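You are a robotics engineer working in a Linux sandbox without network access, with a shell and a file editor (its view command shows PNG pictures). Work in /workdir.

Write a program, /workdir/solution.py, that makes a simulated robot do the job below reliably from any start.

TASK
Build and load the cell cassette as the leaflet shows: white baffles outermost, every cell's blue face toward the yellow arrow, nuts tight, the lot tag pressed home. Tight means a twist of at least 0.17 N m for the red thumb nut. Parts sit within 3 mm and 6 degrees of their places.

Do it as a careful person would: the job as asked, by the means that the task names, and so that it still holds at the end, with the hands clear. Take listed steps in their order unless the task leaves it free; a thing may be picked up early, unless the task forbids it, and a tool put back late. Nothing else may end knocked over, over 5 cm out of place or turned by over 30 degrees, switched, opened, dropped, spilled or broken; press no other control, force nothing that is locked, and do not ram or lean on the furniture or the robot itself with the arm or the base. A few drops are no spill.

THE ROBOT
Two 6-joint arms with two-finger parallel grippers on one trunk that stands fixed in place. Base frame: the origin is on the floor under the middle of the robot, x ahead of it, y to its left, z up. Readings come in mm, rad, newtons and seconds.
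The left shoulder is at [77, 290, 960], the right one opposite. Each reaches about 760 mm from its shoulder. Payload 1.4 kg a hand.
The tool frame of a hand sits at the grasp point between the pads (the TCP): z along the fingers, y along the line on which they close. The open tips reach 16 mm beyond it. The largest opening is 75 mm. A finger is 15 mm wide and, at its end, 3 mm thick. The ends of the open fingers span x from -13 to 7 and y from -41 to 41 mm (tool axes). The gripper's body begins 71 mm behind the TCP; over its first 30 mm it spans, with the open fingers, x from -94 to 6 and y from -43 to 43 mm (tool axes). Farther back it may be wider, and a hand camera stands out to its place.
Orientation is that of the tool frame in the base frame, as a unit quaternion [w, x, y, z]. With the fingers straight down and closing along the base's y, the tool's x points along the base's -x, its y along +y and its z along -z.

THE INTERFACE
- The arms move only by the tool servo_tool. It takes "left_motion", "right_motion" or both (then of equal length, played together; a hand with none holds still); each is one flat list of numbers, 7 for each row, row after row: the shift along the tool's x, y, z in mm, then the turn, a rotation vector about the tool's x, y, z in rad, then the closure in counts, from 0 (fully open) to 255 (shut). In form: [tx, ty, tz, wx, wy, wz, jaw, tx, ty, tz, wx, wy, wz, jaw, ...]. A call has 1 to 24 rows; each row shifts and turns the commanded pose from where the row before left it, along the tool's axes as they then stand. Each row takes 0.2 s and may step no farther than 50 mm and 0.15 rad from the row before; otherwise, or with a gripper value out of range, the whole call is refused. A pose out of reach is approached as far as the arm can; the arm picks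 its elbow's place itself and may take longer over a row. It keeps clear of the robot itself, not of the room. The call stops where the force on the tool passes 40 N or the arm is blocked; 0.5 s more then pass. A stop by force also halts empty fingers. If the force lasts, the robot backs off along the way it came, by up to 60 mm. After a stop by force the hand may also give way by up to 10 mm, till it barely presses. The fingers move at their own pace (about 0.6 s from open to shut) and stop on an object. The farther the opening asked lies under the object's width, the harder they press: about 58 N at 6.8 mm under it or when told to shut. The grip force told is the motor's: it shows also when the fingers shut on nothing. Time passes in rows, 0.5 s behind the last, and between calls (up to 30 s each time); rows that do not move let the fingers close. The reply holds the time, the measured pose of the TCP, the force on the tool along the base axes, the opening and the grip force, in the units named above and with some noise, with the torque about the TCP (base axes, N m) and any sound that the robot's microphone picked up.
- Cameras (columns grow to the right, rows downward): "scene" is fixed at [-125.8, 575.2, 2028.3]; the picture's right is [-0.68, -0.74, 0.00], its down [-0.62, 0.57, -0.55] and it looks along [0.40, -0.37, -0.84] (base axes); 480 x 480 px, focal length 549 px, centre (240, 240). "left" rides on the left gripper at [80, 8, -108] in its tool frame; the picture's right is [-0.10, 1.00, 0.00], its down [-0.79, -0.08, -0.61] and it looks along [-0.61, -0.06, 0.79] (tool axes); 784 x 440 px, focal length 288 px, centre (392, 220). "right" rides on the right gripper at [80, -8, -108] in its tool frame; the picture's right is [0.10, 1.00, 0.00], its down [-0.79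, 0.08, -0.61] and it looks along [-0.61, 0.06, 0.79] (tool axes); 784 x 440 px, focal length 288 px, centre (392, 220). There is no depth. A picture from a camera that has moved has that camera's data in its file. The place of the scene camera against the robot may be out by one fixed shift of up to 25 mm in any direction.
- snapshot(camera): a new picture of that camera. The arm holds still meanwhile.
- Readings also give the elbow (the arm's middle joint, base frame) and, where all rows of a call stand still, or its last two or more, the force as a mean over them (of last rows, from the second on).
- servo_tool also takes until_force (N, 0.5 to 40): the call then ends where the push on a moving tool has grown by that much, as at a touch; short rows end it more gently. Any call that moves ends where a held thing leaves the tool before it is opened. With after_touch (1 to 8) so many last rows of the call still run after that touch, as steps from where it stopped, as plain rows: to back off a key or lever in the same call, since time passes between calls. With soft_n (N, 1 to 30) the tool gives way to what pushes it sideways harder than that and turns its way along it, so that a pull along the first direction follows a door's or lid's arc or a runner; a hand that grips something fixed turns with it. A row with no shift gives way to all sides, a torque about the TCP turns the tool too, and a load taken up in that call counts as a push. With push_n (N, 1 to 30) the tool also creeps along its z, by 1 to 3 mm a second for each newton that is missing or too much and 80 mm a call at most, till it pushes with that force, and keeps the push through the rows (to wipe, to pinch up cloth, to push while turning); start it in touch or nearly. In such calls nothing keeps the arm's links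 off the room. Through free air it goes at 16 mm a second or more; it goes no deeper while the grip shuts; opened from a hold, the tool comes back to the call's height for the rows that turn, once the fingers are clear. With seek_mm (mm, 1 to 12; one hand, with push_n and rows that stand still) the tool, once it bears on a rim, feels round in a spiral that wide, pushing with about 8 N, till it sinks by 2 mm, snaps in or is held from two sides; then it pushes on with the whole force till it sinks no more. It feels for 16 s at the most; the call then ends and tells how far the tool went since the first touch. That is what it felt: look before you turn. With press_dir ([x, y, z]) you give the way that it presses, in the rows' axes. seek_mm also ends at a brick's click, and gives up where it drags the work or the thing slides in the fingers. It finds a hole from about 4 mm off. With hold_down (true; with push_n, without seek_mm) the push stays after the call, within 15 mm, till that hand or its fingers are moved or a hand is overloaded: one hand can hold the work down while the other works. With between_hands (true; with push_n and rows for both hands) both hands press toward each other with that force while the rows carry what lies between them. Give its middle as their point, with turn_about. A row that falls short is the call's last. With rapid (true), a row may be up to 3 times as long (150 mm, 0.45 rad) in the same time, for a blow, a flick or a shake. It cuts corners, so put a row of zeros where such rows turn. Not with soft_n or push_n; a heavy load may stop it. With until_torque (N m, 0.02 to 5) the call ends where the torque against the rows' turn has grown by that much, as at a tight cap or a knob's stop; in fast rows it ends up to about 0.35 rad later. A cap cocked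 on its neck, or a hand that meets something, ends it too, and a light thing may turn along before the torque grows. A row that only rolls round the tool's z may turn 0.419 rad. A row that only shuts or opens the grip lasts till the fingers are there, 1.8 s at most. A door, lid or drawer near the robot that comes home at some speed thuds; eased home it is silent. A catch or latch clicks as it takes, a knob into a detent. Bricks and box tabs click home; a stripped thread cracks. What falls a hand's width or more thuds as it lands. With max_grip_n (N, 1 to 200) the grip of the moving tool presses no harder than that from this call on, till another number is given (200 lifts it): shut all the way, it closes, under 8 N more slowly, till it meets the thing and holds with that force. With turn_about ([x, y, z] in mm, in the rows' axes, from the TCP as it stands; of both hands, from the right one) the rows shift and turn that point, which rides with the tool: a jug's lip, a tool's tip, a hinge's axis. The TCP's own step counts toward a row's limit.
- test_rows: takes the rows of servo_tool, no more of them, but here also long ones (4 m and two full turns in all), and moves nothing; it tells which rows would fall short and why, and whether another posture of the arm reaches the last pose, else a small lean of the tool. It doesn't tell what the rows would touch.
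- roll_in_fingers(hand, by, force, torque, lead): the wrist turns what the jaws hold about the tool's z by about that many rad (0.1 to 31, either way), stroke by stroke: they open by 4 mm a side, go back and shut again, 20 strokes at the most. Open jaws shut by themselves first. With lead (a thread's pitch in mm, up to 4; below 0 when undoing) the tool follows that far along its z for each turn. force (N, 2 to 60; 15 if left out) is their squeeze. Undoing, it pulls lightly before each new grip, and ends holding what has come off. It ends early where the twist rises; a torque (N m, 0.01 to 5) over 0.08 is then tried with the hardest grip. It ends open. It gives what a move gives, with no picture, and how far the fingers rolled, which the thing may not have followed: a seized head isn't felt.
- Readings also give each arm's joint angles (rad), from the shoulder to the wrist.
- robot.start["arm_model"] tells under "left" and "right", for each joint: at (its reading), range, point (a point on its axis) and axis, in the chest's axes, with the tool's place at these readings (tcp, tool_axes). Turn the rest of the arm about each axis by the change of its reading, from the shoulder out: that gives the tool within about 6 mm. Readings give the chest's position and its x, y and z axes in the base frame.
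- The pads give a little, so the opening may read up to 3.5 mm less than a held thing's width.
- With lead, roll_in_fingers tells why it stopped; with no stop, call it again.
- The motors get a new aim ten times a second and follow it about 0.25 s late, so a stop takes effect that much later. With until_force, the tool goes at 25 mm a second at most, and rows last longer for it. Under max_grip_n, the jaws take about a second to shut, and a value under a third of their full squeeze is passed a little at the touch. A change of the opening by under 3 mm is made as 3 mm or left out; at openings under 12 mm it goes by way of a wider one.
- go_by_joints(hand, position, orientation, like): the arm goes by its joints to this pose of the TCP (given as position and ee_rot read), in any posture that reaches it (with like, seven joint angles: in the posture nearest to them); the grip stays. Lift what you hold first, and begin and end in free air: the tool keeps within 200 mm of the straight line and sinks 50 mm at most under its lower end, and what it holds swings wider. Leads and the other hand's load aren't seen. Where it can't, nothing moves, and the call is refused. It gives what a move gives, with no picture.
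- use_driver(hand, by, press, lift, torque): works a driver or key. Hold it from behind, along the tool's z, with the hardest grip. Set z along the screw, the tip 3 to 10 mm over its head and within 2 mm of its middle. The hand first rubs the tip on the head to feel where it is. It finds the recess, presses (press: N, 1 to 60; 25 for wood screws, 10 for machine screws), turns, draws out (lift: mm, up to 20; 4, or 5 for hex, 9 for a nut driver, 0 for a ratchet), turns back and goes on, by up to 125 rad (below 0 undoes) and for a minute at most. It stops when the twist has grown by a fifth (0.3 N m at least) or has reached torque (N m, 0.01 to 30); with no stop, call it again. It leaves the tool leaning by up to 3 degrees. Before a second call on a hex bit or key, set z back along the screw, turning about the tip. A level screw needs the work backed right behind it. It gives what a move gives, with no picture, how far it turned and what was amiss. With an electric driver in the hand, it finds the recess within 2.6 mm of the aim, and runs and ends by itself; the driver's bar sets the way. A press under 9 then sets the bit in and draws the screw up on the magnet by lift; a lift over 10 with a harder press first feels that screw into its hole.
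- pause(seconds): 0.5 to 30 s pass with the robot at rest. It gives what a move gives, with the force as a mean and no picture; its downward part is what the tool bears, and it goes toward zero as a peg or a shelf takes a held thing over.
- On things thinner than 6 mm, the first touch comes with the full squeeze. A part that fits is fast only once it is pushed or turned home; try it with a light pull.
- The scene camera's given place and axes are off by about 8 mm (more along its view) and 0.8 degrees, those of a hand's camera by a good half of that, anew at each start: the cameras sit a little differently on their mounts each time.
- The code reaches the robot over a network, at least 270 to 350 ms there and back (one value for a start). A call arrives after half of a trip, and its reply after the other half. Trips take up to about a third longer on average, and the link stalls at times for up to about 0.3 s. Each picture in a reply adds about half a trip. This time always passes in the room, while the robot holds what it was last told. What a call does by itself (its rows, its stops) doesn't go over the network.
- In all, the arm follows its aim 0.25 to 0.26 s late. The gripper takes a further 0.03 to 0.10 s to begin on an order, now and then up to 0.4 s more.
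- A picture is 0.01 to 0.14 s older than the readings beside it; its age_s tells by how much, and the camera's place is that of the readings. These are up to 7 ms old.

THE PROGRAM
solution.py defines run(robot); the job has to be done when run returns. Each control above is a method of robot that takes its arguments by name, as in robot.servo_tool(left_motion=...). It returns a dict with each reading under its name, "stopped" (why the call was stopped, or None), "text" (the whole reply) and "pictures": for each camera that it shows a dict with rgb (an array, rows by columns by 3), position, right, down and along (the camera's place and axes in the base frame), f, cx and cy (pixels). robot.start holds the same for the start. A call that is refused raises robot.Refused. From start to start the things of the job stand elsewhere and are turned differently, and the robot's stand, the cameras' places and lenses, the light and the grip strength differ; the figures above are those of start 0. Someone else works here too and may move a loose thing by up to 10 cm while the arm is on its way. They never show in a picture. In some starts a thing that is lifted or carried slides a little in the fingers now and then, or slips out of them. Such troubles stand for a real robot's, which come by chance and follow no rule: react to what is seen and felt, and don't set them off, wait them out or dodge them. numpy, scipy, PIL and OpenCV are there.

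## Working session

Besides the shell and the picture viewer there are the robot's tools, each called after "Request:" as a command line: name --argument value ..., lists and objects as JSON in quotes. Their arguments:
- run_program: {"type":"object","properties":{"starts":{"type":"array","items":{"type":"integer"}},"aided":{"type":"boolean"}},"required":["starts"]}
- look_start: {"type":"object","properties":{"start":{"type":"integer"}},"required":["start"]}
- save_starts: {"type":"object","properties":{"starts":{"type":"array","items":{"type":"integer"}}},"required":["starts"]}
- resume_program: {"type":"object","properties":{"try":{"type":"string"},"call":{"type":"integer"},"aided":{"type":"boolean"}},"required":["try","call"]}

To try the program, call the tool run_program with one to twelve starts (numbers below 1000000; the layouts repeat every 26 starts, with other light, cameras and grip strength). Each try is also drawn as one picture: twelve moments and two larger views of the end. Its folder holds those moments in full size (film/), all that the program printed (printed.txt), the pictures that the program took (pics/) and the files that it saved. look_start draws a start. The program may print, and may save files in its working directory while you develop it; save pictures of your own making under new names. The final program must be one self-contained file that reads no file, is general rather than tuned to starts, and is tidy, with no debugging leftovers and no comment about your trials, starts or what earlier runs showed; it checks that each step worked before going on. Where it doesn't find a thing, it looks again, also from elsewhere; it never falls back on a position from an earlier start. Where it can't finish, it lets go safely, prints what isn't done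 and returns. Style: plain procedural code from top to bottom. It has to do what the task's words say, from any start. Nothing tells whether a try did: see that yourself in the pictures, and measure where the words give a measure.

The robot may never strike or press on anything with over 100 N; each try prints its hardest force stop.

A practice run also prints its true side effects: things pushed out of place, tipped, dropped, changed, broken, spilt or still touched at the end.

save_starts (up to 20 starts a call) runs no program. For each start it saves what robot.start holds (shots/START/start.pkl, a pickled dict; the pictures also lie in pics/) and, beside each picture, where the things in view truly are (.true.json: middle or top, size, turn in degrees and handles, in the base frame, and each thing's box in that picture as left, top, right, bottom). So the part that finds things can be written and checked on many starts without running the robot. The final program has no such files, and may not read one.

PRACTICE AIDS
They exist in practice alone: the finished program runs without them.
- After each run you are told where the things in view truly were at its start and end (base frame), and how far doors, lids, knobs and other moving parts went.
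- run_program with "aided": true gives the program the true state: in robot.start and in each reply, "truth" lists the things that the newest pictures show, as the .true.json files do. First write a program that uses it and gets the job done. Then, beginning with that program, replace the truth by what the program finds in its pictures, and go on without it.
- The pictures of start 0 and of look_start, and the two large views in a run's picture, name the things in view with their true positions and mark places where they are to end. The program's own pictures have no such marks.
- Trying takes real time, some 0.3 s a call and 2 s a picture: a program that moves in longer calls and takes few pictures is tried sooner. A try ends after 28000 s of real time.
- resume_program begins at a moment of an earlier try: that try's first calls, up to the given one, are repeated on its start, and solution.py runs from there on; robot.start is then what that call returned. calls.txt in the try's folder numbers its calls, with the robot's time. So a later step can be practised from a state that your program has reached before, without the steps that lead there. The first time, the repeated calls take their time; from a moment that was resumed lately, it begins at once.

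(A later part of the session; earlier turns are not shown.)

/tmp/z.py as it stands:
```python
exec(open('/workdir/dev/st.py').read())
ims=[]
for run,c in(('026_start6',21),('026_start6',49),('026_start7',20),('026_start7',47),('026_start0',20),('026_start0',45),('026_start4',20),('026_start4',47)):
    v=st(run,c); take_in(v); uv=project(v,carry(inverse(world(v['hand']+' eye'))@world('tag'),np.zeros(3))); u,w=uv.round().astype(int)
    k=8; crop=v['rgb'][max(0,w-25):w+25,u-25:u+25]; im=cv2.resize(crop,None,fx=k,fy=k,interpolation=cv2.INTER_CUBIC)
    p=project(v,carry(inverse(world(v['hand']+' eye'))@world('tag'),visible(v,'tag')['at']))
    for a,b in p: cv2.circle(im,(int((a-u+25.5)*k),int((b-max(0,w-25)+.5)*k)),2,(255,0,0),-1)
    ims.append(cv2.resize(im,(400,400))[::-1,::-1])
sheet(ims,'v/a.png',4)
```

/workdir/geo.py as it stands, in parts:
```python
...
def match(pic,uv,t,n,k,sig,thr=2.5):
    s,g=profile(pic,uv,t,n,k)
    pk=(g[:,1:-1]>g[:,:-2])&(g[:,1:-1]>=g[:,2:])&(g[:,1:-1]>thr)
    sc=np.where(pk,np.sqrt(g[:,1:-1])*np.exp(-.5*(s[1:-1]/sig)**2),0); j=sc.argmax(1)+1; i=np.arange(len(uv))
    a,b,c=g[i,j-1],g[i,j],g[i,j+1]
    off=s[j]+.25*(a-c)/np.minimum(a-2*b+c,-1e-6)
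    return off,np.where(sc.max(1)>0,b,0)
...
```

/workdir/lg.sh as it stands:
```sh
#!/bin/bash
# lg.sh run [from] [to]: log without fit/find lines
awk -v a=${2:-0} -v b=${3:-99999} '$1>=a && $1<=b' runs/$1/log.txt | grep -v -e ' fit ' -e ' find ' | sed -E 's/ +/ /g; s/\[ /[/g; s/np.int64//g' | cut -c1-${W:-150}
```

View /workdir/v/a.png

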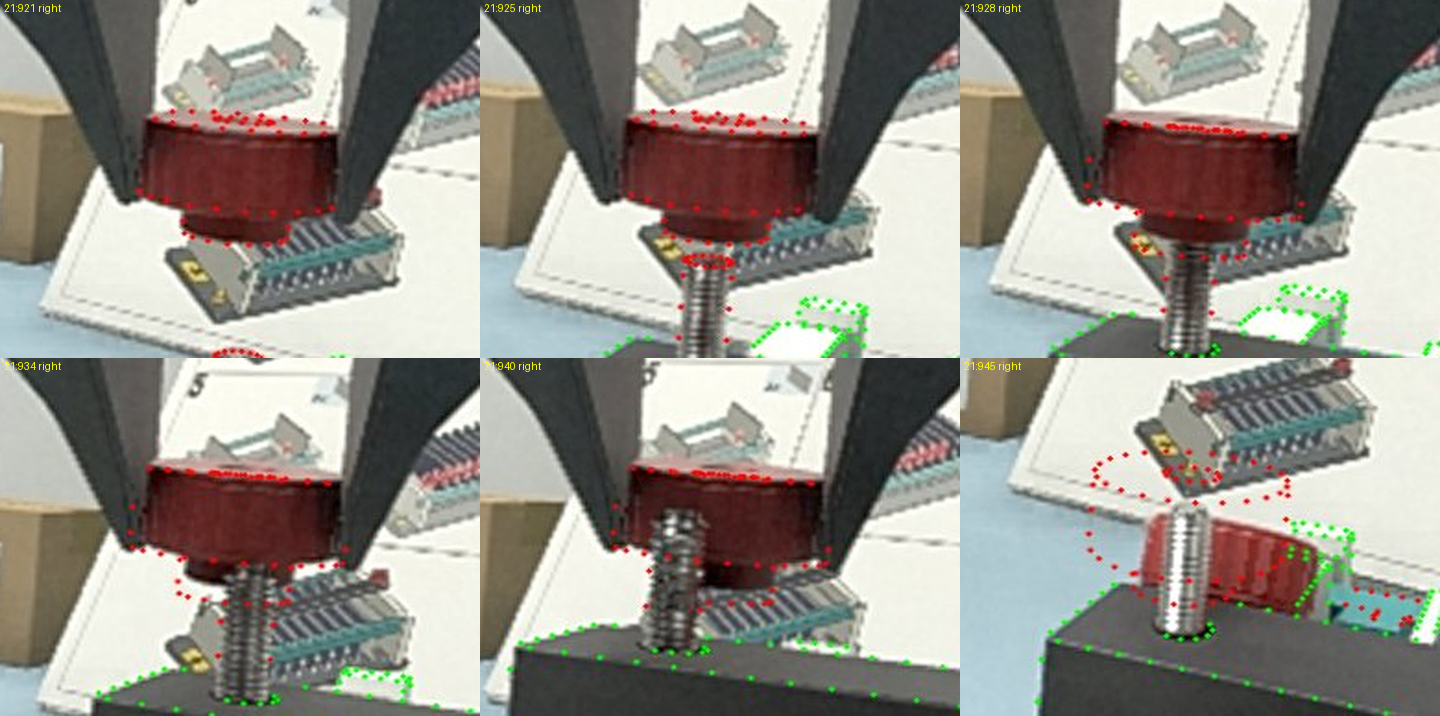

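```bash
cd /workdir && for k in 5 8 11 13 22 25; do echo "== $k"; grep -E "DROPPING|HANDOVER|SKIP|TROUBLE|RAKE|STOPOVER|DRAGGED|POOR|SOUGHT.*True" runs/030_start$k/log.txt | sed -E 's/ +/ /g; s/\[ /[/g' | cut -c1-100 | head -30; tail -1 runs/030_start$k/log.txt | cut -c1-60; done
```

```text
== 5
22 74.5 SOUGHT tag True
250 457.0 STOPOVER nut 2 right [507.11 -422.82] 0
305 572.0 STOPOVER bar left [415.73 466.24] 0
350 669.3 DRAGGED base [-1.14 7.48 -0.01 -0.01 0.03 2.51] [1.05 2.26 -0.85 -0.05 0.15 1.26]
427 827.1 STOPOVER comb 1 left [547.2 122.86] 0
1158 2418.9 CHECKPOINT nut 1 wall 3818 cpu 314
== 8
22 77.0 SOUGHT tag True
22 77.0 STOPOVER bar left [448.08 525.01] 0
46 133.7 SOUGHT tag True
46 133.7 STOPOVER nut 1 right [470.75 -391.46] 0
87 228.1 DRAGGED base [1.1 -1.15 0.03 0.02 0.02 0.61] [-0.12 0.87 -0.64 0.33 0.22 0.06]
89 234.5 SOUGHT tag True
89 234.5 STOPOVER tag right [340.72 -414.43] 0
116 294.3 SOUGHT tag True
175 421.4 RAKE comb 2 None left [699.93 194.68 757.85] [0.72 -0.07 -0.69] [622.54 171. ] [634.98 69.
185 446.9 SOUGHT comb 2 True
185 446.9 RAKED comb 2 False [637.18 81.95]
185 446.9 RAKE comb 2 None left [650.9 174.06 757.85] [0.71 -0.16 -0.69] [553.11 195.67] [611.65 110
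195 473.0 SOUGHT comb 2 True
195 473.0 RAKED comb 2 False [602.82 102.78]
581 1242.9 TROUBLE cell 5 is not where it was
585 1257.0 SOUGHT rack True
709 1499.4 DRAGGED rack [-2.02 -2.33 -0.02 -0.04 0.03 0.37] [-0.31 -1.99 0.22 0.38 -0.52 -0.03]
1111 2391.6 CHECKPOINT nut 2 wall 3825 cpu 307
== 11
22 84.1 SOUGHT tag True
22 84.1 STOPOVER tag left [412.57 469.15] 0
45 125.5 SOUGHT tag True
168 392.4 STOPOVER comb 1 left [482.06 406.74] 0
188 439.4 STOPOVER comb 2 left [520.86 357.93] 0
208 477.4 STOPOVER bar left [510.17 184.34] 0
261 577.0 DRAGGED base [2.85 4.53 0.08 -0.02 0.01 1.81] [2.3 0.82 -2.63 -0.23 0.84 0.96]
299 667.3 RAKE nut 1 comb 1 right [583.27 -164.21 826.5 ] [0.5 -0.2 -0.84] [532.85 -268.87] [702.12 
309 693.5 HANDOVER comb 1 left (array([[0.48, -0.87, -0.08, 361.34],
317 715.1 TROUBLE comb 1 is not where it was
396 900.5 RAKE nut 1 bar right [587.03 -158.04 827.68] [0.49 -0.22 -0.84] [533.09 -258.79] [701.66 -
396 900.5 TROUBLE no way to fetch bar
416 953.2 DRAGGED rack [0.87 3.68 -0.12 -0.05 -0.04 1.72] [1.18 1.44 0.75 -0.1 -0.3 1.57]
463 1050.0 POOR HOLD baffle 2
490 1119.4 RAKE nut 1 bar right [587.27 -156.12 827.68] [0.49 -0.23 -0.84] [527.71 -263.53] [694.74 
490 1119.4 TROUBLE no way to fetch bar
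716 1604.8 RAKE nut 1 bar right [581.26 -164.95 827.68] [0.5 -0.2 -0.84] [524.15 -282.64] [696.67 -3
726 1629.2 HANDOVER bar left (array([[-0.14, -0.94, -0.31, 378.52],
750 1694.1 SOUGHT nut 1 True
750 1694.1 RAKED nut 1 False [705.21 -381.57]
780 1750.8 DRAGGED rack [-2.9 -3.15 0.08 0. 0.03 -0.07] [0.3 -0.68 -0.17 -0.12 -0.39 -0. ]
1199 2709.5 CHECKPOINT nut 1 wall 4250 cpu 450
== 13
22 74.0 SOUGHT tag True
22 74.0 STOPOVER tag left [296.96 631.91] 0
47 126.6 SOUGHT tag True
105 238.4 STOPOVER bar left [422.95 625.82] 0
132 322.4 RAKE comb 2 None left [663.78 249.06 757.85] [0.7 -0.17 -0.69] [584.48 268.74] [611.65 174
142 348.0 SOUGHT comb 2 True
142 348.0 RAKED comb 2 False [612. 166.56]
142 348.0 STOPOVER nut 2 right [321.54 -84.45] 0
279 644.1 POOR HOLD comb 2
281 651.0 POOR HOLD comb 2
314 727.0 DRAGGED rack [0.62 0.66 0.06 0. -0.01 1.18] [-1.71 3.12 -1.09 -0.07 0.63 1.06]
347 797.2 STOPOVER nut 1 left [286.2 595.96] 0
371 867.4 STOPOVER nut 2 left [368.91 559.68] 0
417 967.7 DRAGGED base [-0.22 5.92 -0.13 -0.05 -0.06 1.27] [1.92 0.46 -0.23 -0.85 -0.31 0.52]
427 992.5 POOR HOLD baffle 2
678 1521.6 DRAGGED rack [-0.03 2.53 0.01 -0. 0.01 -0.48] [0.62 0.23 -1.19 -0.22 -0.02 -0.29]
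1067 2444.4 CHECKPOINT nut 2 wall 3821 cpu 339
== 22
22 75.0 SOUGHT tag True
22 75.0 STOPOVER tag left [334.15 439.04] 0
45 132.8 SOUGHT tag True
45 132.8 STOPOVER tag left [399.78 454.28] 0
68 182.4 SOUGHT tag True
127 293.2 STOPOVER nut 2 right [385.6 -327.37] 0
129 305.2 TROUBLE nut 2 is not where it was
133 317.8 SOUGHT nut 2 True
202 453.8 STOPOVER nut 2 left [374.19 479.84] 0
254 561.2 STOPOVER comb 2 left [496.9 373.69] 0
327 728.1 DRAGGED rack [3.46 8.23 0.05 -0. -0.01 3.19] [-1.56 2.17 -2.52 -0.24 0.63 1.89]
713 1522.0 DRAGGED rack [0.06 -0.38 0.04 -0. 0.01 0.02] [-0.18 0.02 -2.38 0.12 1.04 -0.07]
1139 2487.0 CHECKPOINT nut 1 wall 3982 cpu 331
== 25
24 86.7 SOUGHT tag True
24 86.7 STOPOVER tag left [347.84 517.08] 0
48 138.0 SOUGHT tag True
158 383.2 TROUBLE stopped in row 17 (left hand): the held thing left the tool; the commanded pose is
374 1303.1 SOUGHT end plate 2 True
377 1315.4 TROUBLE end plate 2 is not where it was
396 1388.2 CHECKPOINT end plate 2 wall 2668 cpu 553
```

```bash
cd /workdir && cat > dev/heldfits.py <<'E'
import re,glob,sys
import numpy as np
rows=[]
for f in sorted(glob.glob('runs/0[23][890]_start*/log.txt')):
    prev={}; cur={}
    for l in open(f):
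        m=re.match(r'(\d+) \S+\s+fit (.+?) ([014]) (\S+) (\S+)$',l)
        if m: cur.setdefault((m[1],m[2]),[]).append((int(m[3]),float(m[4]),float(m[5])))
        m=re.match(r'(\d+) \S+\s+TRUE (.+?) \[(.*?)\] err \[(.*?)\]',l)
        if m:
            e=np.array(m[4].split(),float); fits=cur.get((m[1],m[2]))
            if fits and len(fits)==3 and m[2] in prev:
                q=[x[1] for x in fits]; need=0;pick=None
                for d,x in zip((0,1,4),q):
                    if x>0.68+0.02*d and 120*(x-.5)>need: need=120*(x-.47)+6; pick=d
                if pick==4: print(f[5:16],m[1],m[2],q,'prev',prev[m[2]].round(1),'now',e)
            prev[m[2]]=e
E
python dev/heldfits.py
```

```text
028_start14 869 nut 1 [0.81, 0.81, 0.92] prev [-0.6 -1.  -0.5] now [-2.   1.   2.2]
028_start14 919 nut 1 [0.5, 0.69, 0.77] prev [-2.3  1.6  2. ] now [-0.7 -1.2 -0.2]
028_start14 943 nut 1 [0.81, 0.81, 0.91] prev [-1.  -0.5 -0.4] now [-2.3 -0.9  0.3]
028_start20 440 baffle 2 [0.65, 0.71, 0.87] prev [-3.3  0.6  0.2] now [-0.8 -1.3 -3.6]
028_start20 476 cell 1 [0.66, 0.84, 0.96] prev [-3.1  0.5  0.1] now [-0.  -1.1 -3.3]
028_start20 567 cell 2 [0.71, 0.74, 0.93] prev [-2.  -0.   0.4] now [-0.1 -2.3 -1.4]
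028_start24 183 end plate 2 [0.75, 0.71, 0.86] prev [ 0.5 -0.6 -1.1] now [ 0.   0.  -1.6]
028_start25 492 baffle 2 [0.55, 0.63, 0.89] prev [ -0.3 -15.2   5. ] now [-1.3 -0.5 -0.3]
028_start25 567 baffle 2 [0.48, 0.8, 0.95] prev [ -0.3 -12.4   9.3] now [ -0.3 -13.6   6.4]
028_start25 715 baffle 2 [0.75, 0.74, 0.9] prev [  0.5 -10.2  -0.3] now [  6.2 -16.9  13.3]
028_start25 949 cell 2 [0.77, 0.85, 0.94] prev [-1.1 -3.8 -2.1] now [ 2.6 -0.9  1. ]
029_start0/ 415 nut 1 [0.71, 0.71, 0.8] prev [1.3 1.8 0.5] now [0.1 1.4 0.2]
029_start14 528 nut 1 [0.83, 0.83, 0.93] prev [0.1 2.5 0.2] now [0.1 5.1 0.5]
029_start14 536 nut 1 [0.82, 0.83, 0.93] prev [ 0.   1.2 -0.2] now [-2.5  2.6  1.4]
030_start1/ 368 comb 2 [0.56, 0.6, 0.96] prev [ 1.6  0.2 -0.1] now [0.  0.1 0.7]
030_start1/ 406 comb 2 [0.52, 0.67, 0.78] prev [ 1.1 -0.3 18.6] now [ 1.1 -1.   6.2]
030_start1/ 407 comb 2 [0.21, 0.53, 0.92] prev [ 1.1 -1.   6.2] now [0.4 0.3 1. ]
030_start1/ 436 comb 2 [0.4, 0.58, 0.88] prev [ 0.3  0.  19.6] now [-0.  -0.9 -0. ]
030_start1/ 481 comb 2 [0.49, 0.7, 0.77] prev [ 0.6 -0.2 18.6] now [ 0.4 -0.9  5.6]
030_start1/ 482 comb 2 [0.24, 0.48, 0.94] prev [ 0.4 -0.9  5.6] now [ 0.6 -0.2  0.7]
030_start23 352 comb 1 [0.58, 0.6, 0.84] prev [-0.8  0.  -0.4] now [-0.  -0.1  0.7]
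030_start23 422 comb 1 [0.46, 0.69, 0.78] prev [ 0.1  1.2 18.3] now [ 0.3 -0.1  2.9]
030_start23 454 comb 1 [0.43, 0.59, 0.84] prev [-0.7 -2.4  7. ] now [-0.6  0.5 -0.5]
030_start23 484 comb 1 [0.36, 0.45, 0.79] prev [ 0.8  1.  18.8] now [ 0.6 -0.6  3.7]
030_start25 128 end plate 1 [0.81, 0.84, 0.91] prev [ 1.2  0.1 -0. ] now [ 0.5 -0.7 -0.1]
030_start5/ 781 bar [0.82, 0.82, 0.94] prev [-2. -0.  0.] now [0.3 0.3 0.3]
030_start8/ 407 baffle 2 [0.82, 0.83, 0.95] prev [-0.7  0.7 -0.6] now [-0.9 -0.7 -2.6]
030_start8/ 415 baffle 2 [0.64, 0.77, 0.9] prev [-0.9 -0.7 -2.6] now [-0.7  1.  -1.2]
030_start8/ 950 nut 2 [0.68, 0.68, 0.77] prev [-0.5 -1.2 -0.1] now [-3.3  2.5  1.3]
```

```bash
cd /workdir && W=170 ./lg.sh 030_start25 140 400 | grep -v "SOUGHT.*False" | head -50; ls runs/030_start25 | grep -v -e ov_ -e st_ -e cp_; ls runs/030_start25/film; ls runs/030_start25 | grep ov_ | sed -n '40,130p' | tr '\n' ' '
```

```text
140 340.1 tooth comb 2 [(0), (14), (13)]
140 340.1 tooth comb 1 [(1), (15), (14)]
140 340.1 TRUE end plate 1 [-114.2 0.7 44. ] err [0.5 -0.9 0. ] tilt 1
140 340.1 down end plate 1 [0.15 -0.1 1.02] [0.9, 0.0, 3.8]
145 348.4 tooth comb 2 [(0), (15), (13)]
145 348.4 tooth comb 1 [(1), (15), (14)]
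145 348.4 TRUE end plate 1 [-114.1 -0.3 43. ] err [-0.1 -0.2 0.6] tilt 0
145 348.4 IN SEAT end plate 1 [-0.2 -0.44 0.64] True
145 348.4 IN SEAT end plate 1 [-0.2 -0.44 0.64] True
145 348.4 CHECKPOINT end plate 1 wall 743 cpu 90
145 348.4 CHECKPOINT end plate 1 wall 743 cpu 90
145 348.4 TRANSFER end plate 2 left [114. 0. 10.] [0.5 -0.02 -0.87]
147 354.2 tooth comb 1 [(0), (15), (12)]
147 354.2 tooth comb 2 [(0), (15), (13)]
149 360.0 arrive left [2.96 1.65 0.19 4.96 4.53 1.15]
150 362.5 arrive left [0.95 -0.6 1.4 -1.57 6.63 0.97]
151 362.5 tooth comb 1 [(0), (14), (12)]
151 362.5 tooth comb 2 [(0), (15), (13)]
152 366.3 at grasp end plate 2 [1.74 -0.94 0.57 -0.24 0.11 0.1 ] [-0.4, 0.2, 0.0]
153 367.7 shut 11.5
155 369.6 tooth comb 1 [(0), (15), (11)]
155 369.6 tooth comb 2 [(0), (15), (13)]
155 369.6 in hand [-1.33 -0.04 -0.38 -0.3 -0.17 0.19]
158 378.8 TEXT servo_tool heard: thud | stopped in row 17 (left hand): the held thing left the tool; the commanded pose is now the measured one
158 383.2 TROUBLE stopped in row 17 (left hand): the held thing left the tool; the commanded pose is now the measured one
158 383.2 CHECKPOINT end plate 2 wall 785 cpu 94
160 385.1 tooth comb 1 [(1), (14), (15)]
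160 385.1 tooth comb 2 [(0), (14), (14)]
165 409.6 tooth comb 1 [(1), (18), (26)]
165 409.6 tooth comb 2 [(0), (15), (14)]
170 431.3 tooth comb 2 [(1), (14), (13)]
170 431.3 tooth comb 1 [(0), (14), (13)]
172 439.6 tooth comb 1 [(1), (15), (14)]
172 439.6 tooth comb 2 [(0), (14), (13)]
174 447.4 tooth comb 2 [(0), (25), (23)]
174 447.4 tooth comb 1 [(0), (25), (23)]
176 455.3 tooth comb 1 [(0), (14), (13)]
176 455.3 tooth comb 2 [(0), (14), (13)]
178 464.6 tooth comb 2 [(0), (22), (25)]
178 464.6 tooth comb 1 [(0), (25), (25)]
180 472.2 tooth comb 1 [(1), (14), (16)]
180 472.2 tooth comb 2 [(0), (4), (4)]
182 480.8 tooth comb 1 [(2), (6), (9)]
182 480.8 tooth comb 2 [(0), (4), (4)]
184 487.4 CHECKPOINT end plate 2 wall 1032 cpu 145
186 495.2 tooth comb 1 [(0), (14), (14)]
186 495.2 tooth comb 2 [(0), (14), (14)]
191 518.0 tooth comb 1 [(2), (20), (27)]
191 518.0 tooth comb 2 [(1), (16), (14)]
196 540.4 tooth comb 2 [(1), (23), (24)]
calls.txt
film
film.png
log.txt
pics
printed.txt
solution.py
00_0s.png
01_53s.png
02_104s.png
03_157s.png
04_230s.png
05_325s.png
06_455s.png
07_636s.png
08_894s.png
09_1056s.png
10_1248s.png
11_1397s.png
ov_0170.jpg ov_0172.jpg ov_0174.jpg ov_0176.jpg ov_0178.jpg ov_0180.jpg ov_0182.jpg ov_0184.jpg ov_0186.jpg ov_0188.jpg ov_0191.jpg ov_0194.jpg ov_0196.jpg ov_0198.jpg ov_0200.jpg ov_0202.jpg ov_0204.jpg ov_0206.jpg ov_0208.jpg ov_0210.jpg ov_0212.jpg ov_0214.jpg ov_0217.jpg ov_0220.jpg ov_0222.jpg ov_0224.jpg ov_0226.jpg ov_0228.jpg ov_0230.jpg ov_0232.jpg ov_0234.jpg ov_0236.jpg ov_0238.jpg ov_0240.jpg ov_0243.jpg ov_0246.jpg ov_0248.jpg ov_0250.jpg ov_0252.jpg ov_0254.jpg ov_0256.jpg ov_0258.jpg ov_0260.jpg ov_0262.jpg ov_0264.jpg ov_0266.jpg ov_0269.jpg ov_0272.jpg ov_0274.jpg ov_0276.jpg ov_0278.jpg ov_0280.jpg ov_0282.jpg ov_0284.jpg ov_0286.jpg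 ov_0288.jpg ov_0290.jpg ov_0292.jpg ov_0295.jpg ov_0298.jpg ov_0300.jpg ov_0302.jpg ov_0304.jpg ov_0306.jpg ov_0308.jpg ov_0310.jpg ov_0312.jpg ov_0314.jpg ov_0316.jpg ov_0318.jpg ov_0321.jpg ov_0324.jpg ov_0326.jpg ov_0328.jpg ov_0330.jpg ov_0332.jpg ov_0334.jpg ov_0336.jpg ov_0338.jpg ov_0340.jpg ov_0342.jpg ov_0344.jpg ov_0347.jpg ov_0350.jpg ov_0352.jpg ov_0354.jpg ov_0356.jpg ov_0358.jpg ov_0360.jpg ov_0362.jpg ov_0364.jpg 
```

```bash
cd /workdir && cat src/50_motion.py; cat dev/st.py
```

```text
# ---------------------------------------------------------------- moving the arms

PLAY = np.array([5.5, 13, 6, 6, 8, 6]) / 1000
DROOP_LIMIT = np.array([30, 50, 80, 60, 40, 40]) / 1000
STIFFNESS = np.array([80, 80, 80, 10, 10, 10]) * 1000.0
aim, meant, taut, droop, closure, opening, held = {}, {}, {}, {}, {}, {}, {}
heard = []


def read_pose(reply, hand):
    w, x, y, z = reply[hand + "_ee_rot"]
    return frame(Rotation.from_quat([x, y, z, w]).as_matrix(), reply[hand + "_position"])


def read(reply):
    state["reply"] = reply
    heard.extend(line for line in reply["text"].splitlines() if line.startswith("heard"))
    for hand in HANDS:
        set_joints(hand, backward(hand, read_pose(reply, hand)))
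        opening[hand] = reply[hand + "_grip_width"]
        set_opening(hand, opening[hand])


def lose_aim(hand):
    """Takes the commanded pose to be where the hand is, as after a stop."""
    aim[hand], meant[hand] = forward(hand, joints[hand]), joints[hand]
    taut[hand], droop[hand] = np.zeros(6), np.zeros(6)


def stride(a, b):
    """The length of a step between two poses, a turn counting as an arc of 300 mm radius."""
    step = untwist(inverse(a) @ b)
    return max(norm(step[:3]), 300 * norm(step[3:]))


def between(a, b, count):
    """Poses on the straight way from a to b, ending with b."""
    step = untwist(inverse(a) @ b)
    return [a @ twist(step * (k + 1) / count) for k in range(count)]


def send(robot, hand, poses, **options):
    """Plays commanded poses. Raises LookupError if the hand meets something or loses what it holds."""
    rows = []
    for goal in poses:
        for pose in between(aim[hand], goal, int(stride(aim[hand], goal) / 44) + 1):
            rows += untwist(inverse(aim[hand]) @ pose).tolist() + [closure[hand]]
            aim[hand] = pose
    for first in range(0, len(rows), 24 * 7):
        read(robot.servo_tool(**{hand + "_motion": rows[first:first + 24 * 7]}, **options))
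        short = "out of reach" in state["reply"]["text"] and stride(aim[hand], forward(hand, joints[hand])) > 25
        if short or state["reply"]["stopped"]:
            lose_aim(hand)
            raise LookupError(state["reply"]["stopped"] or "out of reach")


def rest(robot, hand):
    send(robot, hand, [aim[hand]])


def densified(way, step=0.03):
    pieces = [np.linspace(a, b, int(abs(b - a).max() / step) + 2)[1:] for a, b in zip(way, way[1:])]
    return np.concatenate([way[:1]] + pieces)


def led(hand, q):
    """The pose to command for these joints: each is led by its friction play, the way it moves."""
    moves = (q - meant[hand]) * taut[hand] > 0
    moves |= abs(q - meant[hand]) > 0.002
    taut[hand], meant[hand] = np.where(moves, np.sign(q - meant[hand]), taut[hand]), np.where(moves, q, meant[hand])
    return forward(hand, meant[hand] + taut[hand] * PLAY + droop[hand])


def joints_in_reach(hand, tool):
    """The joints for one or many poses of the TCP. Raises LookupError if the arm cannot take them all."""
    q = joints_for(hand, np.array(tool))
    if leeway(q).min() < min(-0.06, leeway(meant[hand]) - 0.01):
        raise LookupError("out of reach")
    return q


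def follow(robot, hand, path, pace=26.0):
    """Moves a hand along a joint path, easing in and out, at most pace mm a row."""
    way = densified(np.array([meant[hand], *path]))
    tools = [forward(hand, q) for q in way]
    steps = [stride(a, b) for a, b in zip(tools, tools[1:])]
    length = np.cumsum(np.r_[0, np.maximum(steps, 200 * abs(np.diff(way, axis=0)).max(1)) + 1e-9])
    progress = np.cumsum([0.4] + [1] * math.ceil(length[-1] / pace) + [0.4])
    rows = [np.interp(progress / progress[-1] * length[-1], length, column) for column in way.T]
    send(robot, hand, [led(hand, q) for q in np.transpose(rows)])


def straight(hand, start, end):
    """The joint path that takes the TCP along a straight line between two true poses."""
    return list(joints_in_reach(hand, between(start, end, int(stride(start, end) / 10) + 1)))


def slide(robot, hand, pose, pace=10.0):
    follow(robot, hand, straight(hand, true_tool(hand, meant[hand]) @ local[hand], pose), pace)


def learn_droop(hand, share=1.0):
    """What the joints miss in free air is made up for in the next move. Returns what is too large for that."""
    miss = untwist(inverse(forward(hand, joints[hand])) @ forward(hand, meant[hand]))
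    miss[3:] -= miss[3:].clip(-0.002, 0.002) / 2
    wanted = droop[hand] + share * (backward(hand, forward(hand, joints[hand]) @ twist(miss)) - joints[hand])
    droop[hand] = wanted.clip(-DROOP_LIMIT, DROOP_LIMIT)
    return wanted - droop[hand]


def arrive(robot, hand, pose, within=0.5, tries=4):
    """Comes to a pose from a short run-up above it, so that friction acts on each joint as before.

    This is repeated until the readings say that the TCP is there.
    """
    end = joints_in_reach(hand, pose)
    run_up = end - joints_for(hand, shift(z=8) @ pose)
    run_up = np.where(run_up < 0, -1, 1) * abs(run_up).clip(0.012, 0.04)
    for _ in range(tries):
        back = [led(hand, q) for q in np.linspace(meant[hand], end - run_up, 3)[1:]]
        send(robot, hand, back + [led(hand, end - run_up * k) for k in (1, 0.7, 0.4, 0.15, 0, 0)])
        learn_droop(hand, 0.6)
        miss = untwist(inverse(world(hand)) @ pose)
        note("arrive", hand, miss * (1, 1, 1, 1e3, 1e3, 1e3))
        if norm(miss[:3]) < within and norm(miss[3:]) < within / 150 + 0.003:
            return


def wind_up(hand, force, torque):
    """By how much the soft joints must be led for the TCP to exert this force and torque (N mm)."""
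    tool = true_tool(hand, joints[hand])
    slopes = [untwist(inverse(tool) @ true_tool(hand, joints[hand] + e)) / 1e-4 for e in np.eye(6) * 1e-4]
    return slopes @ (np.array([force, torque]) @ tool[:3, :3]).ravel() / STIFFNESS


def bear(robot, hand, force=(0, 0, 0), torque=(0, 0, 0)):
    """Lets the hand exert a force and torque where it stands; with neither, it goes slack.

    If much of the force is missing afterwards, the robot has let go of the command.
    """
    lead = wind_up(hand, force, torque)
    share = 0.36 / max(0.36, abs(lead).max())
    follow(robot, hand, [joints[hand] + share * lead], 10)
    rest(robot, hand)
    if norm(state["reply"][hand + "_ft_force"]) < share * norm(force) - 13:
        lose_aim(hand)
        raise LookupError("the arm gave way")


def counts(width):
    return float(np.clip(255 * (1 - width / 75), 0, 255))


def set_jaws(robot, hand, width, **options):
    closure[hand] = counts(width)
    send(robot, hand, [aim[hand]] * 2, **options)


# ---------------------------------------------------------------- keeping clear

CHEST = np.array([[(-200, -490, 775), (175, 490, 865)], [(-20, 225, 850), (140, 375, 1060)],
                  [(-20, -375, 850), (140, -225, 1060)]], float)


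def obstacle(pose, boxes):
    return inverse(pose), boxes, boxes.min((0, 1)) - 25, boxes.max((0, 1)) + 25


def obstacles(hand, ignored=()):
    """All that a hand must not run into: the things, the robot's chest and the leaflet."""
    room = [obstacle(world(name), shape[name]["boxes"]) for name in shape
            if hand not in lineage(name) and name not in ignored]
    return room + state["leaflet"] + [obstacle(np.eye(4), CHEST)]


def hand_points(hand, width, parts):
    """Points on these parts of a hand at this opening, in the tool's frame."""
    set_opening(hand, width)
    points = [carry(inverse(world(hand)) @ world(name), shape[name]["skin"]) for name in parts]
    set_opening(hand, opening[hand])
    return np.concatenate(points)


def gap(points, room):
    """The least distance of the points from the table and the obstacles, up to 25 mm."""
    least = min(25.0, points[:, 2].min() - TABLE)
    mean = (points.min(0) + points.max(0)) / 2
    radius = norm(points.max(0) - mean)
    for back, boxes, low, high in room:
        centre = carry(back, mean)
        if norm(centre - centre.clip(low, high)) < radius:
            near = carry(back, points)
            near = near[((near > low) & (near < high)).all(1), None]
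            if len(near):
                least = min(least, norm(near - near.clip(boxes[:, 0], boxes[:, 1])).min())
    return least


def route(hand, end):
    """The shortest of some arched joint paths that keeps clear of the room, else the clearest."""
    start, room = joints[hand], obstacles(hand)
    points = hand_points(hand, opening[hand], family(hand))
    ends = [true_tool(hand, q) for q in (start, end)]
    gaps = [gap(carry(pose, points), room) for pose in ends]
    best = -np.inf, None
    for rise, fold in ((0, 0), (0.08, 0), (0.16, 0), (0.1, 0.4), (0.27, 0), (0.22, 0.4), (0.4, 0.2), (0.3, 0.8)):
        arch = np.array([0, -rise - fold * 0.55, fold, rise - fold * 0.45, 0, 0])
        way = [(q + arch).clip(np.minimum(LOWEST, q), np.maximum(HIGHEST, q)) for q in (start, end)] + [end]
        spare = 0.0
        for q in densified(np.array([start] + way), 0.05):
            pose = true_tool(hand, q)
            needed = min([18.0] + [g - 2 + 0.2 * norm(pose[:3, 3] - e[:3, 3]) for g, e in zip(gaps, ends)])
            spare = min(spare, gap(carry(pose, points), room) - needed)
            if spare <= best[0]:
                break
        if spare > best[0]:
            best = spare, way
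        if spare == 0:
            break
    if best[0] < 0:
        note("tight route", hand, best[0])
    return best[1]


def elbow_room(hand, q):
    """How far, seen from above, an arm at these joints stays from the other arm."""
    lines = []
    for arm, at in ((hand, q), (OTHER[hand], joints[OTHER[hand]])):
        wrist, *ends = carry(forward(arm, at), [(-44, 0, -166), (0, 0, 0), (70, 0, -110)])[:, :2]
        lines.append(np.r_[np.linspace((60, 300 * SIDE[arm]), wrist, 10), ends])
    return norm(lines[0][:, None] - lines[1]).min()


def mirrored(hand, x, y, z, azimuth, lean):
    return tool_at(x, y * SIDE[hand], z, azimuth * SIDE[hand] * DEG, lean * DEG)


def park(robot, hand):
    """Takes a hand out to its own side, unless it is there."""
    pose = mirrored(hand, 330, 460, 970, 0, 5)
    if stride(world(hand), pose) > 60:
        follow(robot, hand, route(hand, joints_for(hand, pose)))


def needs_room(hand, end):
    """Whether the other arm is in the way of a move to these joints."""
    return min(elbow_room(hand, q) for q in np.linspace(joints[hand], end, 8)) < 170


def travel(robot, hand, pose):
    """Takes a hand to a pose in free air; an empty other hand makes way. A large miss there is put down to the aim."""
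    end = joints_in_reach(hand, pose)
    if needs_room(hand, end) and OTHER[hand] not in held:
        park(robot, OTHER[hand])
    follow(robot, hand, route(hand, end))
    aim[hand] = forward(hand, backward(hand, aim[hand]) - learn_droop(hand))
import glob,pickle,gzip,sys,time,os,json
_src=''.join(open(f).read() for f in sorted(glob.glob('/workdir/src/*.py')))
exec(compile(_src,'src','exec'))
_h=open('/workdir/dev/hooks.py').read()
exec(_h[_h.index('_EXTRA'):_h.index('def checkpoint')]); exec(open('/workdir/dev/lib.py').read().split('\n',2)[2])
def cp(run,label):
    _load(pickle.load(open(sorted(glob.glob(f'/workdir/runs/{run}/cp_*_{label}.pkl'))[-1],'rb')))
    state.setdefault('rack',world('rack'))
    if 'table' not in state:
        c=np.concatenate([footprint(n,world(n)) for n in THINGS]); state['table']=c.min(0),c.max(0)
_J={}
def rgb_of(run,pic):
    if run not in _J: _J[run]=[(f,json.load(open(f))) for f in sorted(glob.glob(f'/workdir/runs/{run}/pics/*t.json'))]
    f=min(_J[run],key=lambda fj:norm(np.array(fj[1]['position'])-pic['position'])+100*norm(np.array(fj[1]['along'])-pic['along']))[0]
    return cv2.imread(f[:-4]+'png')[...,::-1].copy()
def st(run,call):
    f=glob.glob(f'/workdir/runs/{run}/st_{call:04d}_*.gz')[0]; d=pickle.load(gzip.open(f)); _load(d); h,w=d['args']
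    pic=dict(d['pic']); pic['rgb']=rgb_of(run,pic); v=make_view(h,pic,w); v['rgb']=pic['rgb']; return v
def where(n):
    m=level(n,world(n)); return (*m[:2,3].round().astype(int).tolist(),round(heading(m)/DEG))
```

```bash
cd /workdir && export OMP_NUM_THREADS=1 OPENBLAS_NUM_THREADS=1; C=3 S=520 python z.py 400 "base" 030_start25:160 162 165 170 188 374; awk '$1>=160 && $1<=166' runs/030_start25/log.txt | grep -E "find|SOUGHT|fit (base|end)" | sed -E 's/ +/ /g' | awk '$3!="find" || $(NF-2)>0.6' | head -40
```

```text
[160, 162, 165, 170, 188, 374]
160 385.1 fit base 0 0.71 3949.15
160 385.1 fit base 1 0.71 3952.81
160 385.1 fit base 4 0.71 3959.43
160 385.1 SOUGHT end plate 2 False
162 394.8 fit base 0 0.8 2603.93
162 394.8 fit base 1 0.8 2593.39
162 394.8 fit base 4 0.8 2590.86
162 394.8 SOUGHT end plate 2 False
165 409.6 fit base 0 0.85 1798.26
165 409.6 SOUGHT end plate 2 False
```

View /workdir/v/a.png

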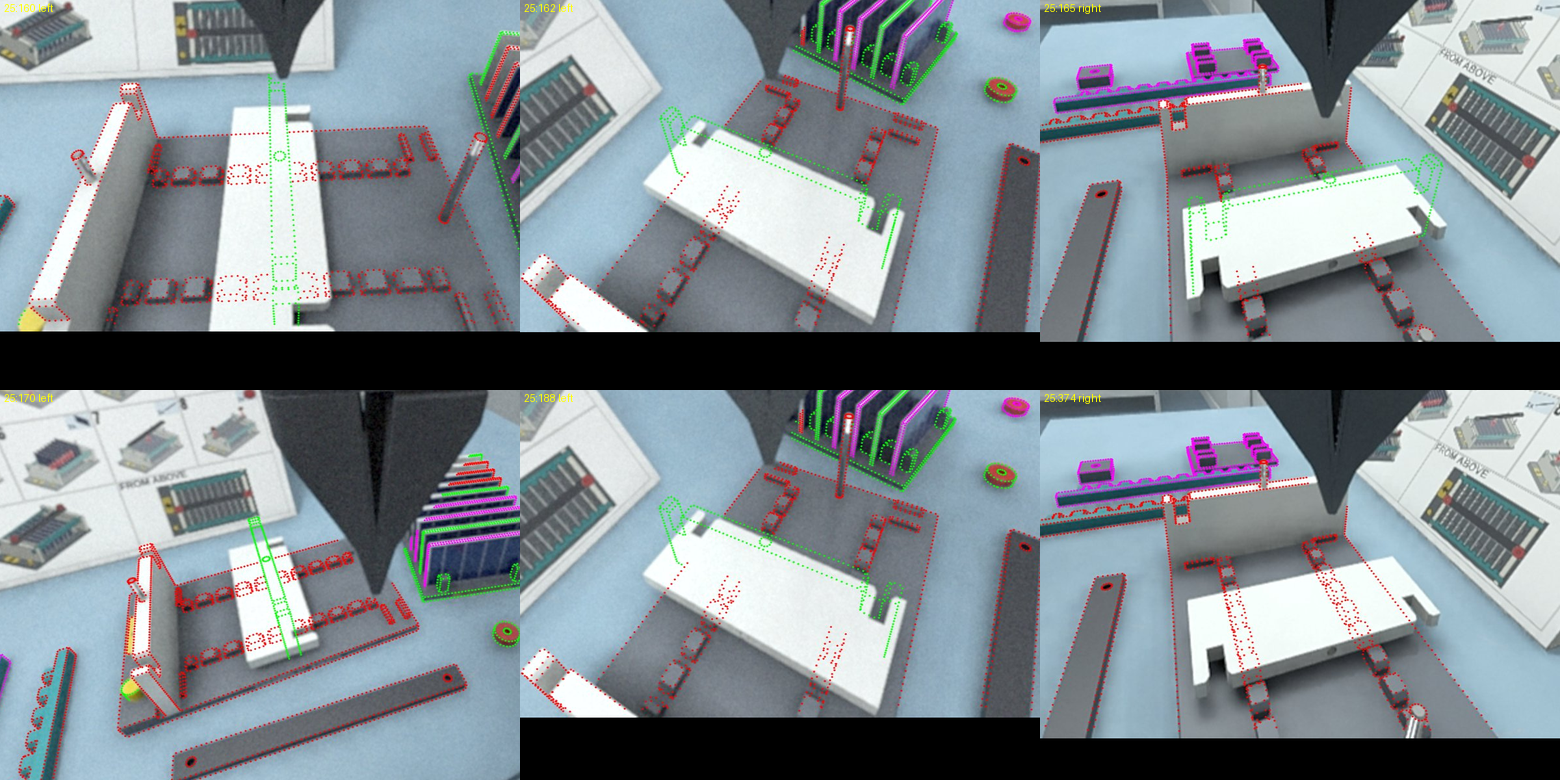

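```bash
cd /workdir && for d in runs/02[4-9]_* runs/030_*; do [ -f $d/log.txt ] || continue; n=$(grep -c "in hand" $d/log.txt); ev=$(awk '/in hand/{k++} /TRANSFER|STOPOVER|RAKE /{w=$3" "$4" "$5} /DROPPING/{inj=1} /TEXT.*left the tool|has slipped out/{printf "[#%d %s call %s%s] ", k, w, $1, inj?" INJ":""; inj=0}' $d/log.txt); echo "${d#runs/} n=$n $ev"; done | awk '{split($1,a,"start"); print a[2], $0}' | sort -n -s -k1,1 | cut -d' ' -f2- | awk '{split($1,a,"start"); if ($3!="") {print} else {q[a[2]]=q[a[2]]" "substr($2,3)}} END{for(k in q) printf "%s:%s; ", k, q[k]}' | cut -c1-700
```

```text
027_start0 n=7 [#6 TRANSFER comb 2 call 479] [#6 TRANSFER comb 2 call 493] 
029_start0 n=6 [#3 TRANSFER bar left call 249] 
027_start1 n=12 [#12 TRANSFER nut 1 call 646] 
028_start1 n=19 [#19 TRANSFER nut 2 call 1059] 
028_start5 n=25 [#1 STOPOVER tag left call 33] [#7 STOPOVER comb 1 call 264] [#14 TRANSFER comb 1 call 893] [#25 TRANSFER cell 7 call 1232] 
024_start6 n=1 [#1  call 35] 
027_start16 n=3 [#2 STOPOVER bar left call 64] 
027_start19 n=1 [#1 TRANSFER tag left call 65] 
028_start20 n=20 [#20 TRANSFER nut 1 call 884] [#20 TRANSFER nut 1 call 919] [#20 TRANSFER nut 1 call 940] 
029_start20 n=4 [#4 TRANSFER nut 2 call 202] [#4 TRANSFER nut 2 call 252] 
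028_start23 n=17 [#17 TRANSFER nut 1 call 982] 
028_start24 n=18 [#18 TRANSFER nut 1 call 887] [#18 TRANSFER nut 1 call 936] [#18 TRANSFER nut 1 call 985] [#18 TRANSFER nut 1 call 1035] 
030_start25 n=4 [#4 TRANSFER end plate call 158] 
0: 0 8; 1: 5 15; 2: 2; 3: 8 8 17; 4: 12 6; 5: 20; 6: 2 5; 7: 3 11 2; 8: 8 20; 11: 21 7 24; 13: 7 22; 14: 22 7 5; 15: 2; 17: 2; 18: 16; 20: 7; 21: 9 20; 22: 2 21; 23: 5 13; 24: 2; 25: 18; 
```

```bash
cd /workdir && for k in 1 3 20 23; do echo "== $k"; grep -E "DROPPING|HANDOVER|SKIP|TROUBLE|RAKE|STOPOVER|DRAGGED|SOUGHT.*True|TRANSFER|IN SEAT|shut" runs/030_start$k/log.txt | sed -E 's/ +/ /g; s/\[ /[/g' | awk '{$2=""; print}' | cut -c1-48 | awk '/DROPPING/{f=1} f' | uniq | head -75 | tr '\n' '|'; echo; done; cat exp/drop.py | head -60
```

```text
== 1
56  DROPPING tag [351.83 441.5 847.76]|59  TROUBLE let go|62  SOUGHT tag True|68  SOUGHT tag True|68  TRANSFER tag left [-141.3 -55.3 16. ] [-0.22|75  shut 15.6|106  IN SEAT tag [-0.15 -0.29 4.3 ] True|114  shut 15.4|126  TRANSFER end plate 1 left [-114. 0. 10.] [0|134  shut 11.8|138  DROPPING end plate 1 [464.83 269.27 869.23]|141  TROUBLE let go|267  SKIP end plate 1 slow|267  TRANSFER end plate 2 left [-114. 0. 10.] [0|275  shut 11.8|300  IN SEAT end plate 2 [-0.29 -0.33 -0.28] Tru|300  TRANSFER comb 2 left [0. -66.5 54. ] [0.17 |308  shut 16.9|313  DROPPING comb 2 [392.31 48.9 925.61]|316  TROUBLE let go|318  SOUGHT comb 2 True|330  shut 13.3|332  HANDOVER comb 2 right (array([[0.18, 0.89, |341  shut 17.5|346  TRANSFER comb 2 left [0. -66.5 54. ] [-0.38|368  IN SEAT comb 2 [0.13 -0.42 1.08 -3.14 -1.43|369  IN SEAT comb 2 [0.41 -0.22 0.79 -3.06 -1.45|369  TRANSFER comb 2 right [0. -66.5 54. ] [0.01|378  shut 17.1|406  IN SEAT comb 2 [-0.46 0.53 -4.46 -1.13 -4.5|407  IN SEAT comb 2 [-0.42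 -0.36 1.84 -3.85 0.01|407  TRANSFER comb 2 right [0. -66.5 54. ] [0.06|415  shut 17.3|436  IN SEAT comb 2 [0.2 -1.59 1.32 -3.42 -2. -3|437  IN SEAT comb 2 [0.14 -1.39 1.48 -3.39 -1.95|437  TRANSFER comb 2 right [0. -66.5 54. ] [0.01|446  shut 17.3|481  IN SEAT comb 2 [0.04 2.31 -4.11 -0.71 1.9 -|482  IN SEAT comb 2 [0.91 0.58 1.54 -2.58 6.01 -|482  TRANSFER comb 2 right [0. -66.5 54. ] [0.07|490  shut 17.3|513  IN SEAT comb 2 [-1.91 -0.24 -0.29 -2.04 -8.|514  IN SEAT comb 2 [-1.89 -0.17 -0.54 -2.03 -7.|514  SKIP comb 2 slow|514  TRANSFER comb 1 left [0. -66.5 54. ] [0.17 |522  shut 16.9|659  shut 11.8|669  DRAGGED base [-1.65 -4.35 0.01 0. 0.02 -2.5|669  SKIP comb 1 no way to mount comb 1|669  TRANSFER baffle 1 right [-88. 0. 10.] [0.05|677  shut 2.5|681  DROPPING baffle 1 [465.26 -288.22 954.1 ]|684  TROUBLE let go|695  SOUGHT baffle 1 True|699  TRANSFER baffle 1 left [-88. 0. 10.] [0.58 |706  shut 0.0|708  TROUBLE no grip on baffle 1|709  TRANSFER baffle 1 left [-88. 0. 10.] [0.6 -|719  shut 0.0|721  TROUBLE no grip on baffle 1|722  TRANSFER baffle 1 left [-88. 0. 10.] [0.6 0|729  shut 0.0|731  TROUBLE no grip on baffle 1|732  TRANSFER baffle 1 left [-88. 0. 10.] [0.55 |739  shut 0.0|741  TROUBLE no grip on baffle 1|742  TRANSFER baffle 1 left [-88. 0. 10.] [0.59 |749  shut 0.0|751  TROUBLE no grip on baffle 1|752  TRANSFER baffle 1 left [-88. 0. 10.] [0.62 |760  shut 0.0|762  TROUBLE no grip on baffle 1|763  TRANSFER baffle 1 left [-88. 0. 10.] [0.6 -|771  shut 0.0|773  TROUBLE no grip on baffle 1|
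== 3
58  DROPPING tag [412.59 325.95 801.75]|61  TROUBLE let go|65  SOUGHT tag True|71  SOUGHT tag True|71  STOPOVER tag left [326.7 124.74] 0|80  shut 15.3|96  SOUGHT tag True|96  STOPOVER tag left [397.97 509.47] 0|105  shut 15.5|122  SOUGHT tag True|122  TRANSFER tag left [-141.3 -55.3 16. ] [-0.3|133  shut 15.8|165  IN SEAT tag [0.05 0.26 5.19] True|173  shut 15.3|187  TRANSFER end plate 1 left [-114. 0. 10.] [0|195  shut 11.7|199  DROPPING end plate 1 [596.18 398.99 831.85]|202  TROUBLE let go|214  SOUGHT end plate 1 True|218  TRANSFER end plate 1 left [-114. 0. 10.] [0|226  shut 11.7|254  IN SEAT end plate 1 [-0.22 -0.16 0.31] True|254  TRANSFER end plate 2 left [114. 0. 10.] [0.|263  shut 11.7|292  IN SEAT end plate 2 [0.02 -0.1 0.12] True|292  TRANSFER comb 2 left [0. -66.5 54. ] [0.18 |300  shut 16.9|303  DROPPING comb 2 [480.88 148.45 878.28]|306  TROUBLE let go|308  SOUGHT comb 2 True|310  SOUGHT comb 2 True|320  shut 13.1|322  HANDOVER comb 2 left (array([[0.76, 0.46, -|333  shut 17.1|337  TRANSFER comb 2 right [0. -66.5 54. ] [0.15|359  IN SEAT comb 2 [0.03 0.57 0.96 0.02 -1.19 1|359  STOPOVER comb 1 left [485.93 438.46] 0|366  shut 16.9|380  TRANSFER comb 1 left [0. 66.5 54. ] [0.08 -|389  shut 17.1|410  IN SEAT comb 1 [-0.41 -0.54 -0.31 -0.41 0.1|410  STOPOVER nut 1 right [318.2 -0.32] 0|418  shut 23.2|432  STOPOVER nut 2 right [321.88 -78.85] 0|439  shut 23.8|456  TROUBLE rack is not where it was|463  SOUGHT rack True|467  TROUBLE rack is not where it was|474  SOUGHT rack True|478  TROUBLE rack is not where it was|485  SOUGHT rack True|489  TROUBLE rack is not where it was|496  SOUGHT rack True|506  shut 9.5|521  DRAGGED rack [4.73 6.89 -0.01 -0.01 -0.01 2|521  TRANSFER baffle 1 right [88. 0. 10.] [0.1 0|528  shut 2.5|531  DROPPING baffle 1 [406.01 -135.71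 998.76]|534  TROUBLE let go|553  SOUGHT baffle 1 True|555  STOPOVER bar left [492.49 445.61] 0|563  shut 21.1|585  shut 11.7|596  DRAGGED base [4.44 5.62 0.04 -0.02 0. 0.84]|596  TRANSFER baffle 1 left [-88. 0. 10.] [0.92 |599  TROUBLE baffle 1 is not where it was|
== 20
58  DROPPING tag [448.01 402.09 834.39]|61  TROUBLE let go|66  SOUGHT tag True|72  SOUGHT tag True|72  STOPOVER tag left [334.03 484.47] 0|80  shut 15.3|96  SOUGHT tag True|96  TRANSFER tag left [-141.3 -55.3 16. ] [0.27 |104  shut 15.5|134  IN SEAT tag [1.1 -0.65 4.48] True|142  shut 15.4|156  STOPOVER nut 1 right [337.18 -100.15] 0|165  shut 23.5|179  TRANSFER end plate 1 left [-114. 0. 10.] [0|187  shut 11.7|190  DROPPING end plate 1 [586.26 227.1 865.86]|193  TROUBLE let go|304  SKIP end plate 1 slow|304  TRANSFER end plate 2 left [-114. 0. 10.] [0|312  shut 11.7|338  IN SEAT end plate 2 [-0.27 -0.61 -0.14] Tru|338  TRANSFER comb 1 left [0. -66.5 54. ] [0.17 |340  TROUBLE comb 1 is not where it was|
== 23
57  DROPPING tag [325.35 509.34 805.16]|60  TROUBLE let go|65  SOUGHT tag True|71  SOUGHT tag True|71  TRANSFER tag left [-141.3 -55.3 16. ] [0.33 |80  shut 15.6|111  IN SEAT tag [0.16 0.12 3.92] True|118  shut 15.3|130  TRANSFER end plate 2 left [-114. 0. 10.] [0|138  shut 11.6|141  DROPPING end plate 2 [498.32 309.95 853.42]|144  TROUBLE let go|178  SOUGHT end plate 2 True|178  STOPOVER comb 1 left [450.52 533.26] 0|185  shut 17.0|198  STOPOVER bar left [330.75 350.78] 0|206  shut 21.1|220  SOUGHT stand True|230  shut 9.9|246  DRAGGED base [-1.33 2.93 -0.01 -0.04 -0. 0.|254  shut 9.9|264  DRAGGED base [-2.72 2.96 0.02 -0.02 0.01 -0|264  SKIP end plate 2 no way to mount end plate |264  TRANSFER end plate 1 left [-114. 0. 10.] [0|266  SOUGHT stand True|266  TROUBLE end plate 1 is not where it was|266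  TRANSFER end plate 1 left [-114. 0. 10.] [0|274  shut 11.6|301  IN SEAT end plate 1 [0.08 0.25 0.27] True|301  TRANSFER comb 1 left [0. -66.5 54. ] [-0. -|308  shut 17.0|313  DROPPING comb 1 [446.86 498.23 839.08]|316  TROUBLE let go|320  SOUGHT comb 1 True|324  TRANSFER comb 1 left [0. -66.5 54. ] [0. 0.|331  shut 17.0|352  IN SEAT comb 1 [0.13 -1.17 -0.88 -2.51 -0.5|353  IN SEAT comb 1 [0.13 -1.16 -0.84 -2.51 -0.5|353  TRANSFER comb 1 right [0. -66.5 54. ] [-0.0|362  shut 17.0|385  IN SEAT comb 1 [-1.16 -5.01 9.92 -5.95 -2.0|388  IN SEAT comb 1 [-0.23 -3.82 9.8 -5.04 -1.17|388  TRANSFER comb 1 left [0. -66.5 54. ] [0.05 |396  shut 17.0|422  IN SEAT comb 1 [0.17 0.32 -4.14 -1.11 -3.71|423  IN SEAT comb 1 [0.17 0.32 -4.14 -1.11 -3.71|423  TRANSFER comb 1 left [0. -66.5 54. ] [0.02 |430  shut 17.3|450  IN SEAT comb 1 [0.48 -5.53 12.5 -4.82 -2.09|451  IN SEAT comb 1 [0.48 -5.53 12.5 -4.82 -2.09|451  TRANSFER comb 1 right [0. -66.5 54. ] [0.05|460  shut 17.0|484  IN SEAT comb 1 [-0.36 -0.13 -0.29 -2.36 -4.|487  IN SEAT comb 1 [-0.23 -0.49 0.55 -2.39 -4.1|487  SKIP comb 1 slow|487  TRANSFER comb 2 left [0. 66.5 54. ] [0.34 -|499  TROUBLE no grip on comb 2|500  TRANSFER comb 2 left [0. 66.5 54. ] [0.18 -|511  TROUBLE no grip on comb 2|512  TRANSFER comb 2 left [0. 66.5 54. ] [0.5 -0|523  TROUBLE no grip on comb 2|524  TRANSFER comb 2 left [0. 66.5 54. ] [0. -0.|535  TROUBLE no grip on comb 2|536  TRANSFER comb 2 left [0. 66.5 54. ] [0.34 -|546  TROUBLE no grip on comb 2|547  TRANSFER comb 2 left [0. 66.5 54. ] [0.5 -0|557  TROUBLE no grip on comb 2|
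_P=[[266.1, 57.8, 996.9], [263.4, 77.0, 997.2], [269.7, 448.3, 990.7], [276.9, 442.0, 994.1]]

_wake=wake; _travel=travel; _adv=advance; _fasten=fasten; _insert=insert
_inj={'on':False,'arm':False,'had':set(),'t':{}}; _dr=np.random.default_rng()
def wake(robot):
    global CAP
    _wake(robot)
    if min(norm(np.array(p)-robot.start['left_position']) for p in _P)<1.5:
        _inj['on']=True; CAP=3000; del STEPS[4][4:]; note('INJECTING')
def insert(robot,hand,name,seat):
    key=name if name in PLATES else kind(name)
    if _inj['on'] and key not in _inj['had']: _inj['had'].add(key); _inj['arm']=True
    return _insert(robot,hand,name,seat)
def travel(robot,hand,pose):
    if _inj['arm'] and hand in held:
        _inj['arm']=False; end=joints_in_reach(hand,pose)
        if needs_room(hand,end): park(robot,OTHER[hand])
        way=densified(np.array([meant[hand],*route(hand,end)]))
        follow(robot,hand,way[:max(2,int(len(way)*_dr.uniform(.05,.7)))]); note('DROPPING',held[hand],middle(held[hand]))
        _inj['t'][held[hand]]=state['reply']['time_s']
        set_jaws(robot,hand,opening[hand]+8); set_jaws(robot,hand,0); rest(robot,hand); raise LookupError('let go')
    _travel(robot,hand,pose)
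def fasten(robot,name): return (_inj['on'] and kind(name)=='nut') or _fasten(robot,name)
def advance(robot,todo):
    n=([n for n in todo if n in fallen] or todo)[0]
    try:
        if _inj['on'] and state['reply']['time_s']-_inj['t'].get(n,1e9)>420 and not held and n not in mounted: raise RuntimeError('slow')
        _adv(robot,todo)
    except RuntimeError as e:
        if not _inj['on']: raise
        note('SKIP',n,e); mounted[n]=shift(999); done.add(n); fallen.discard(n); astray.discard(n)
```

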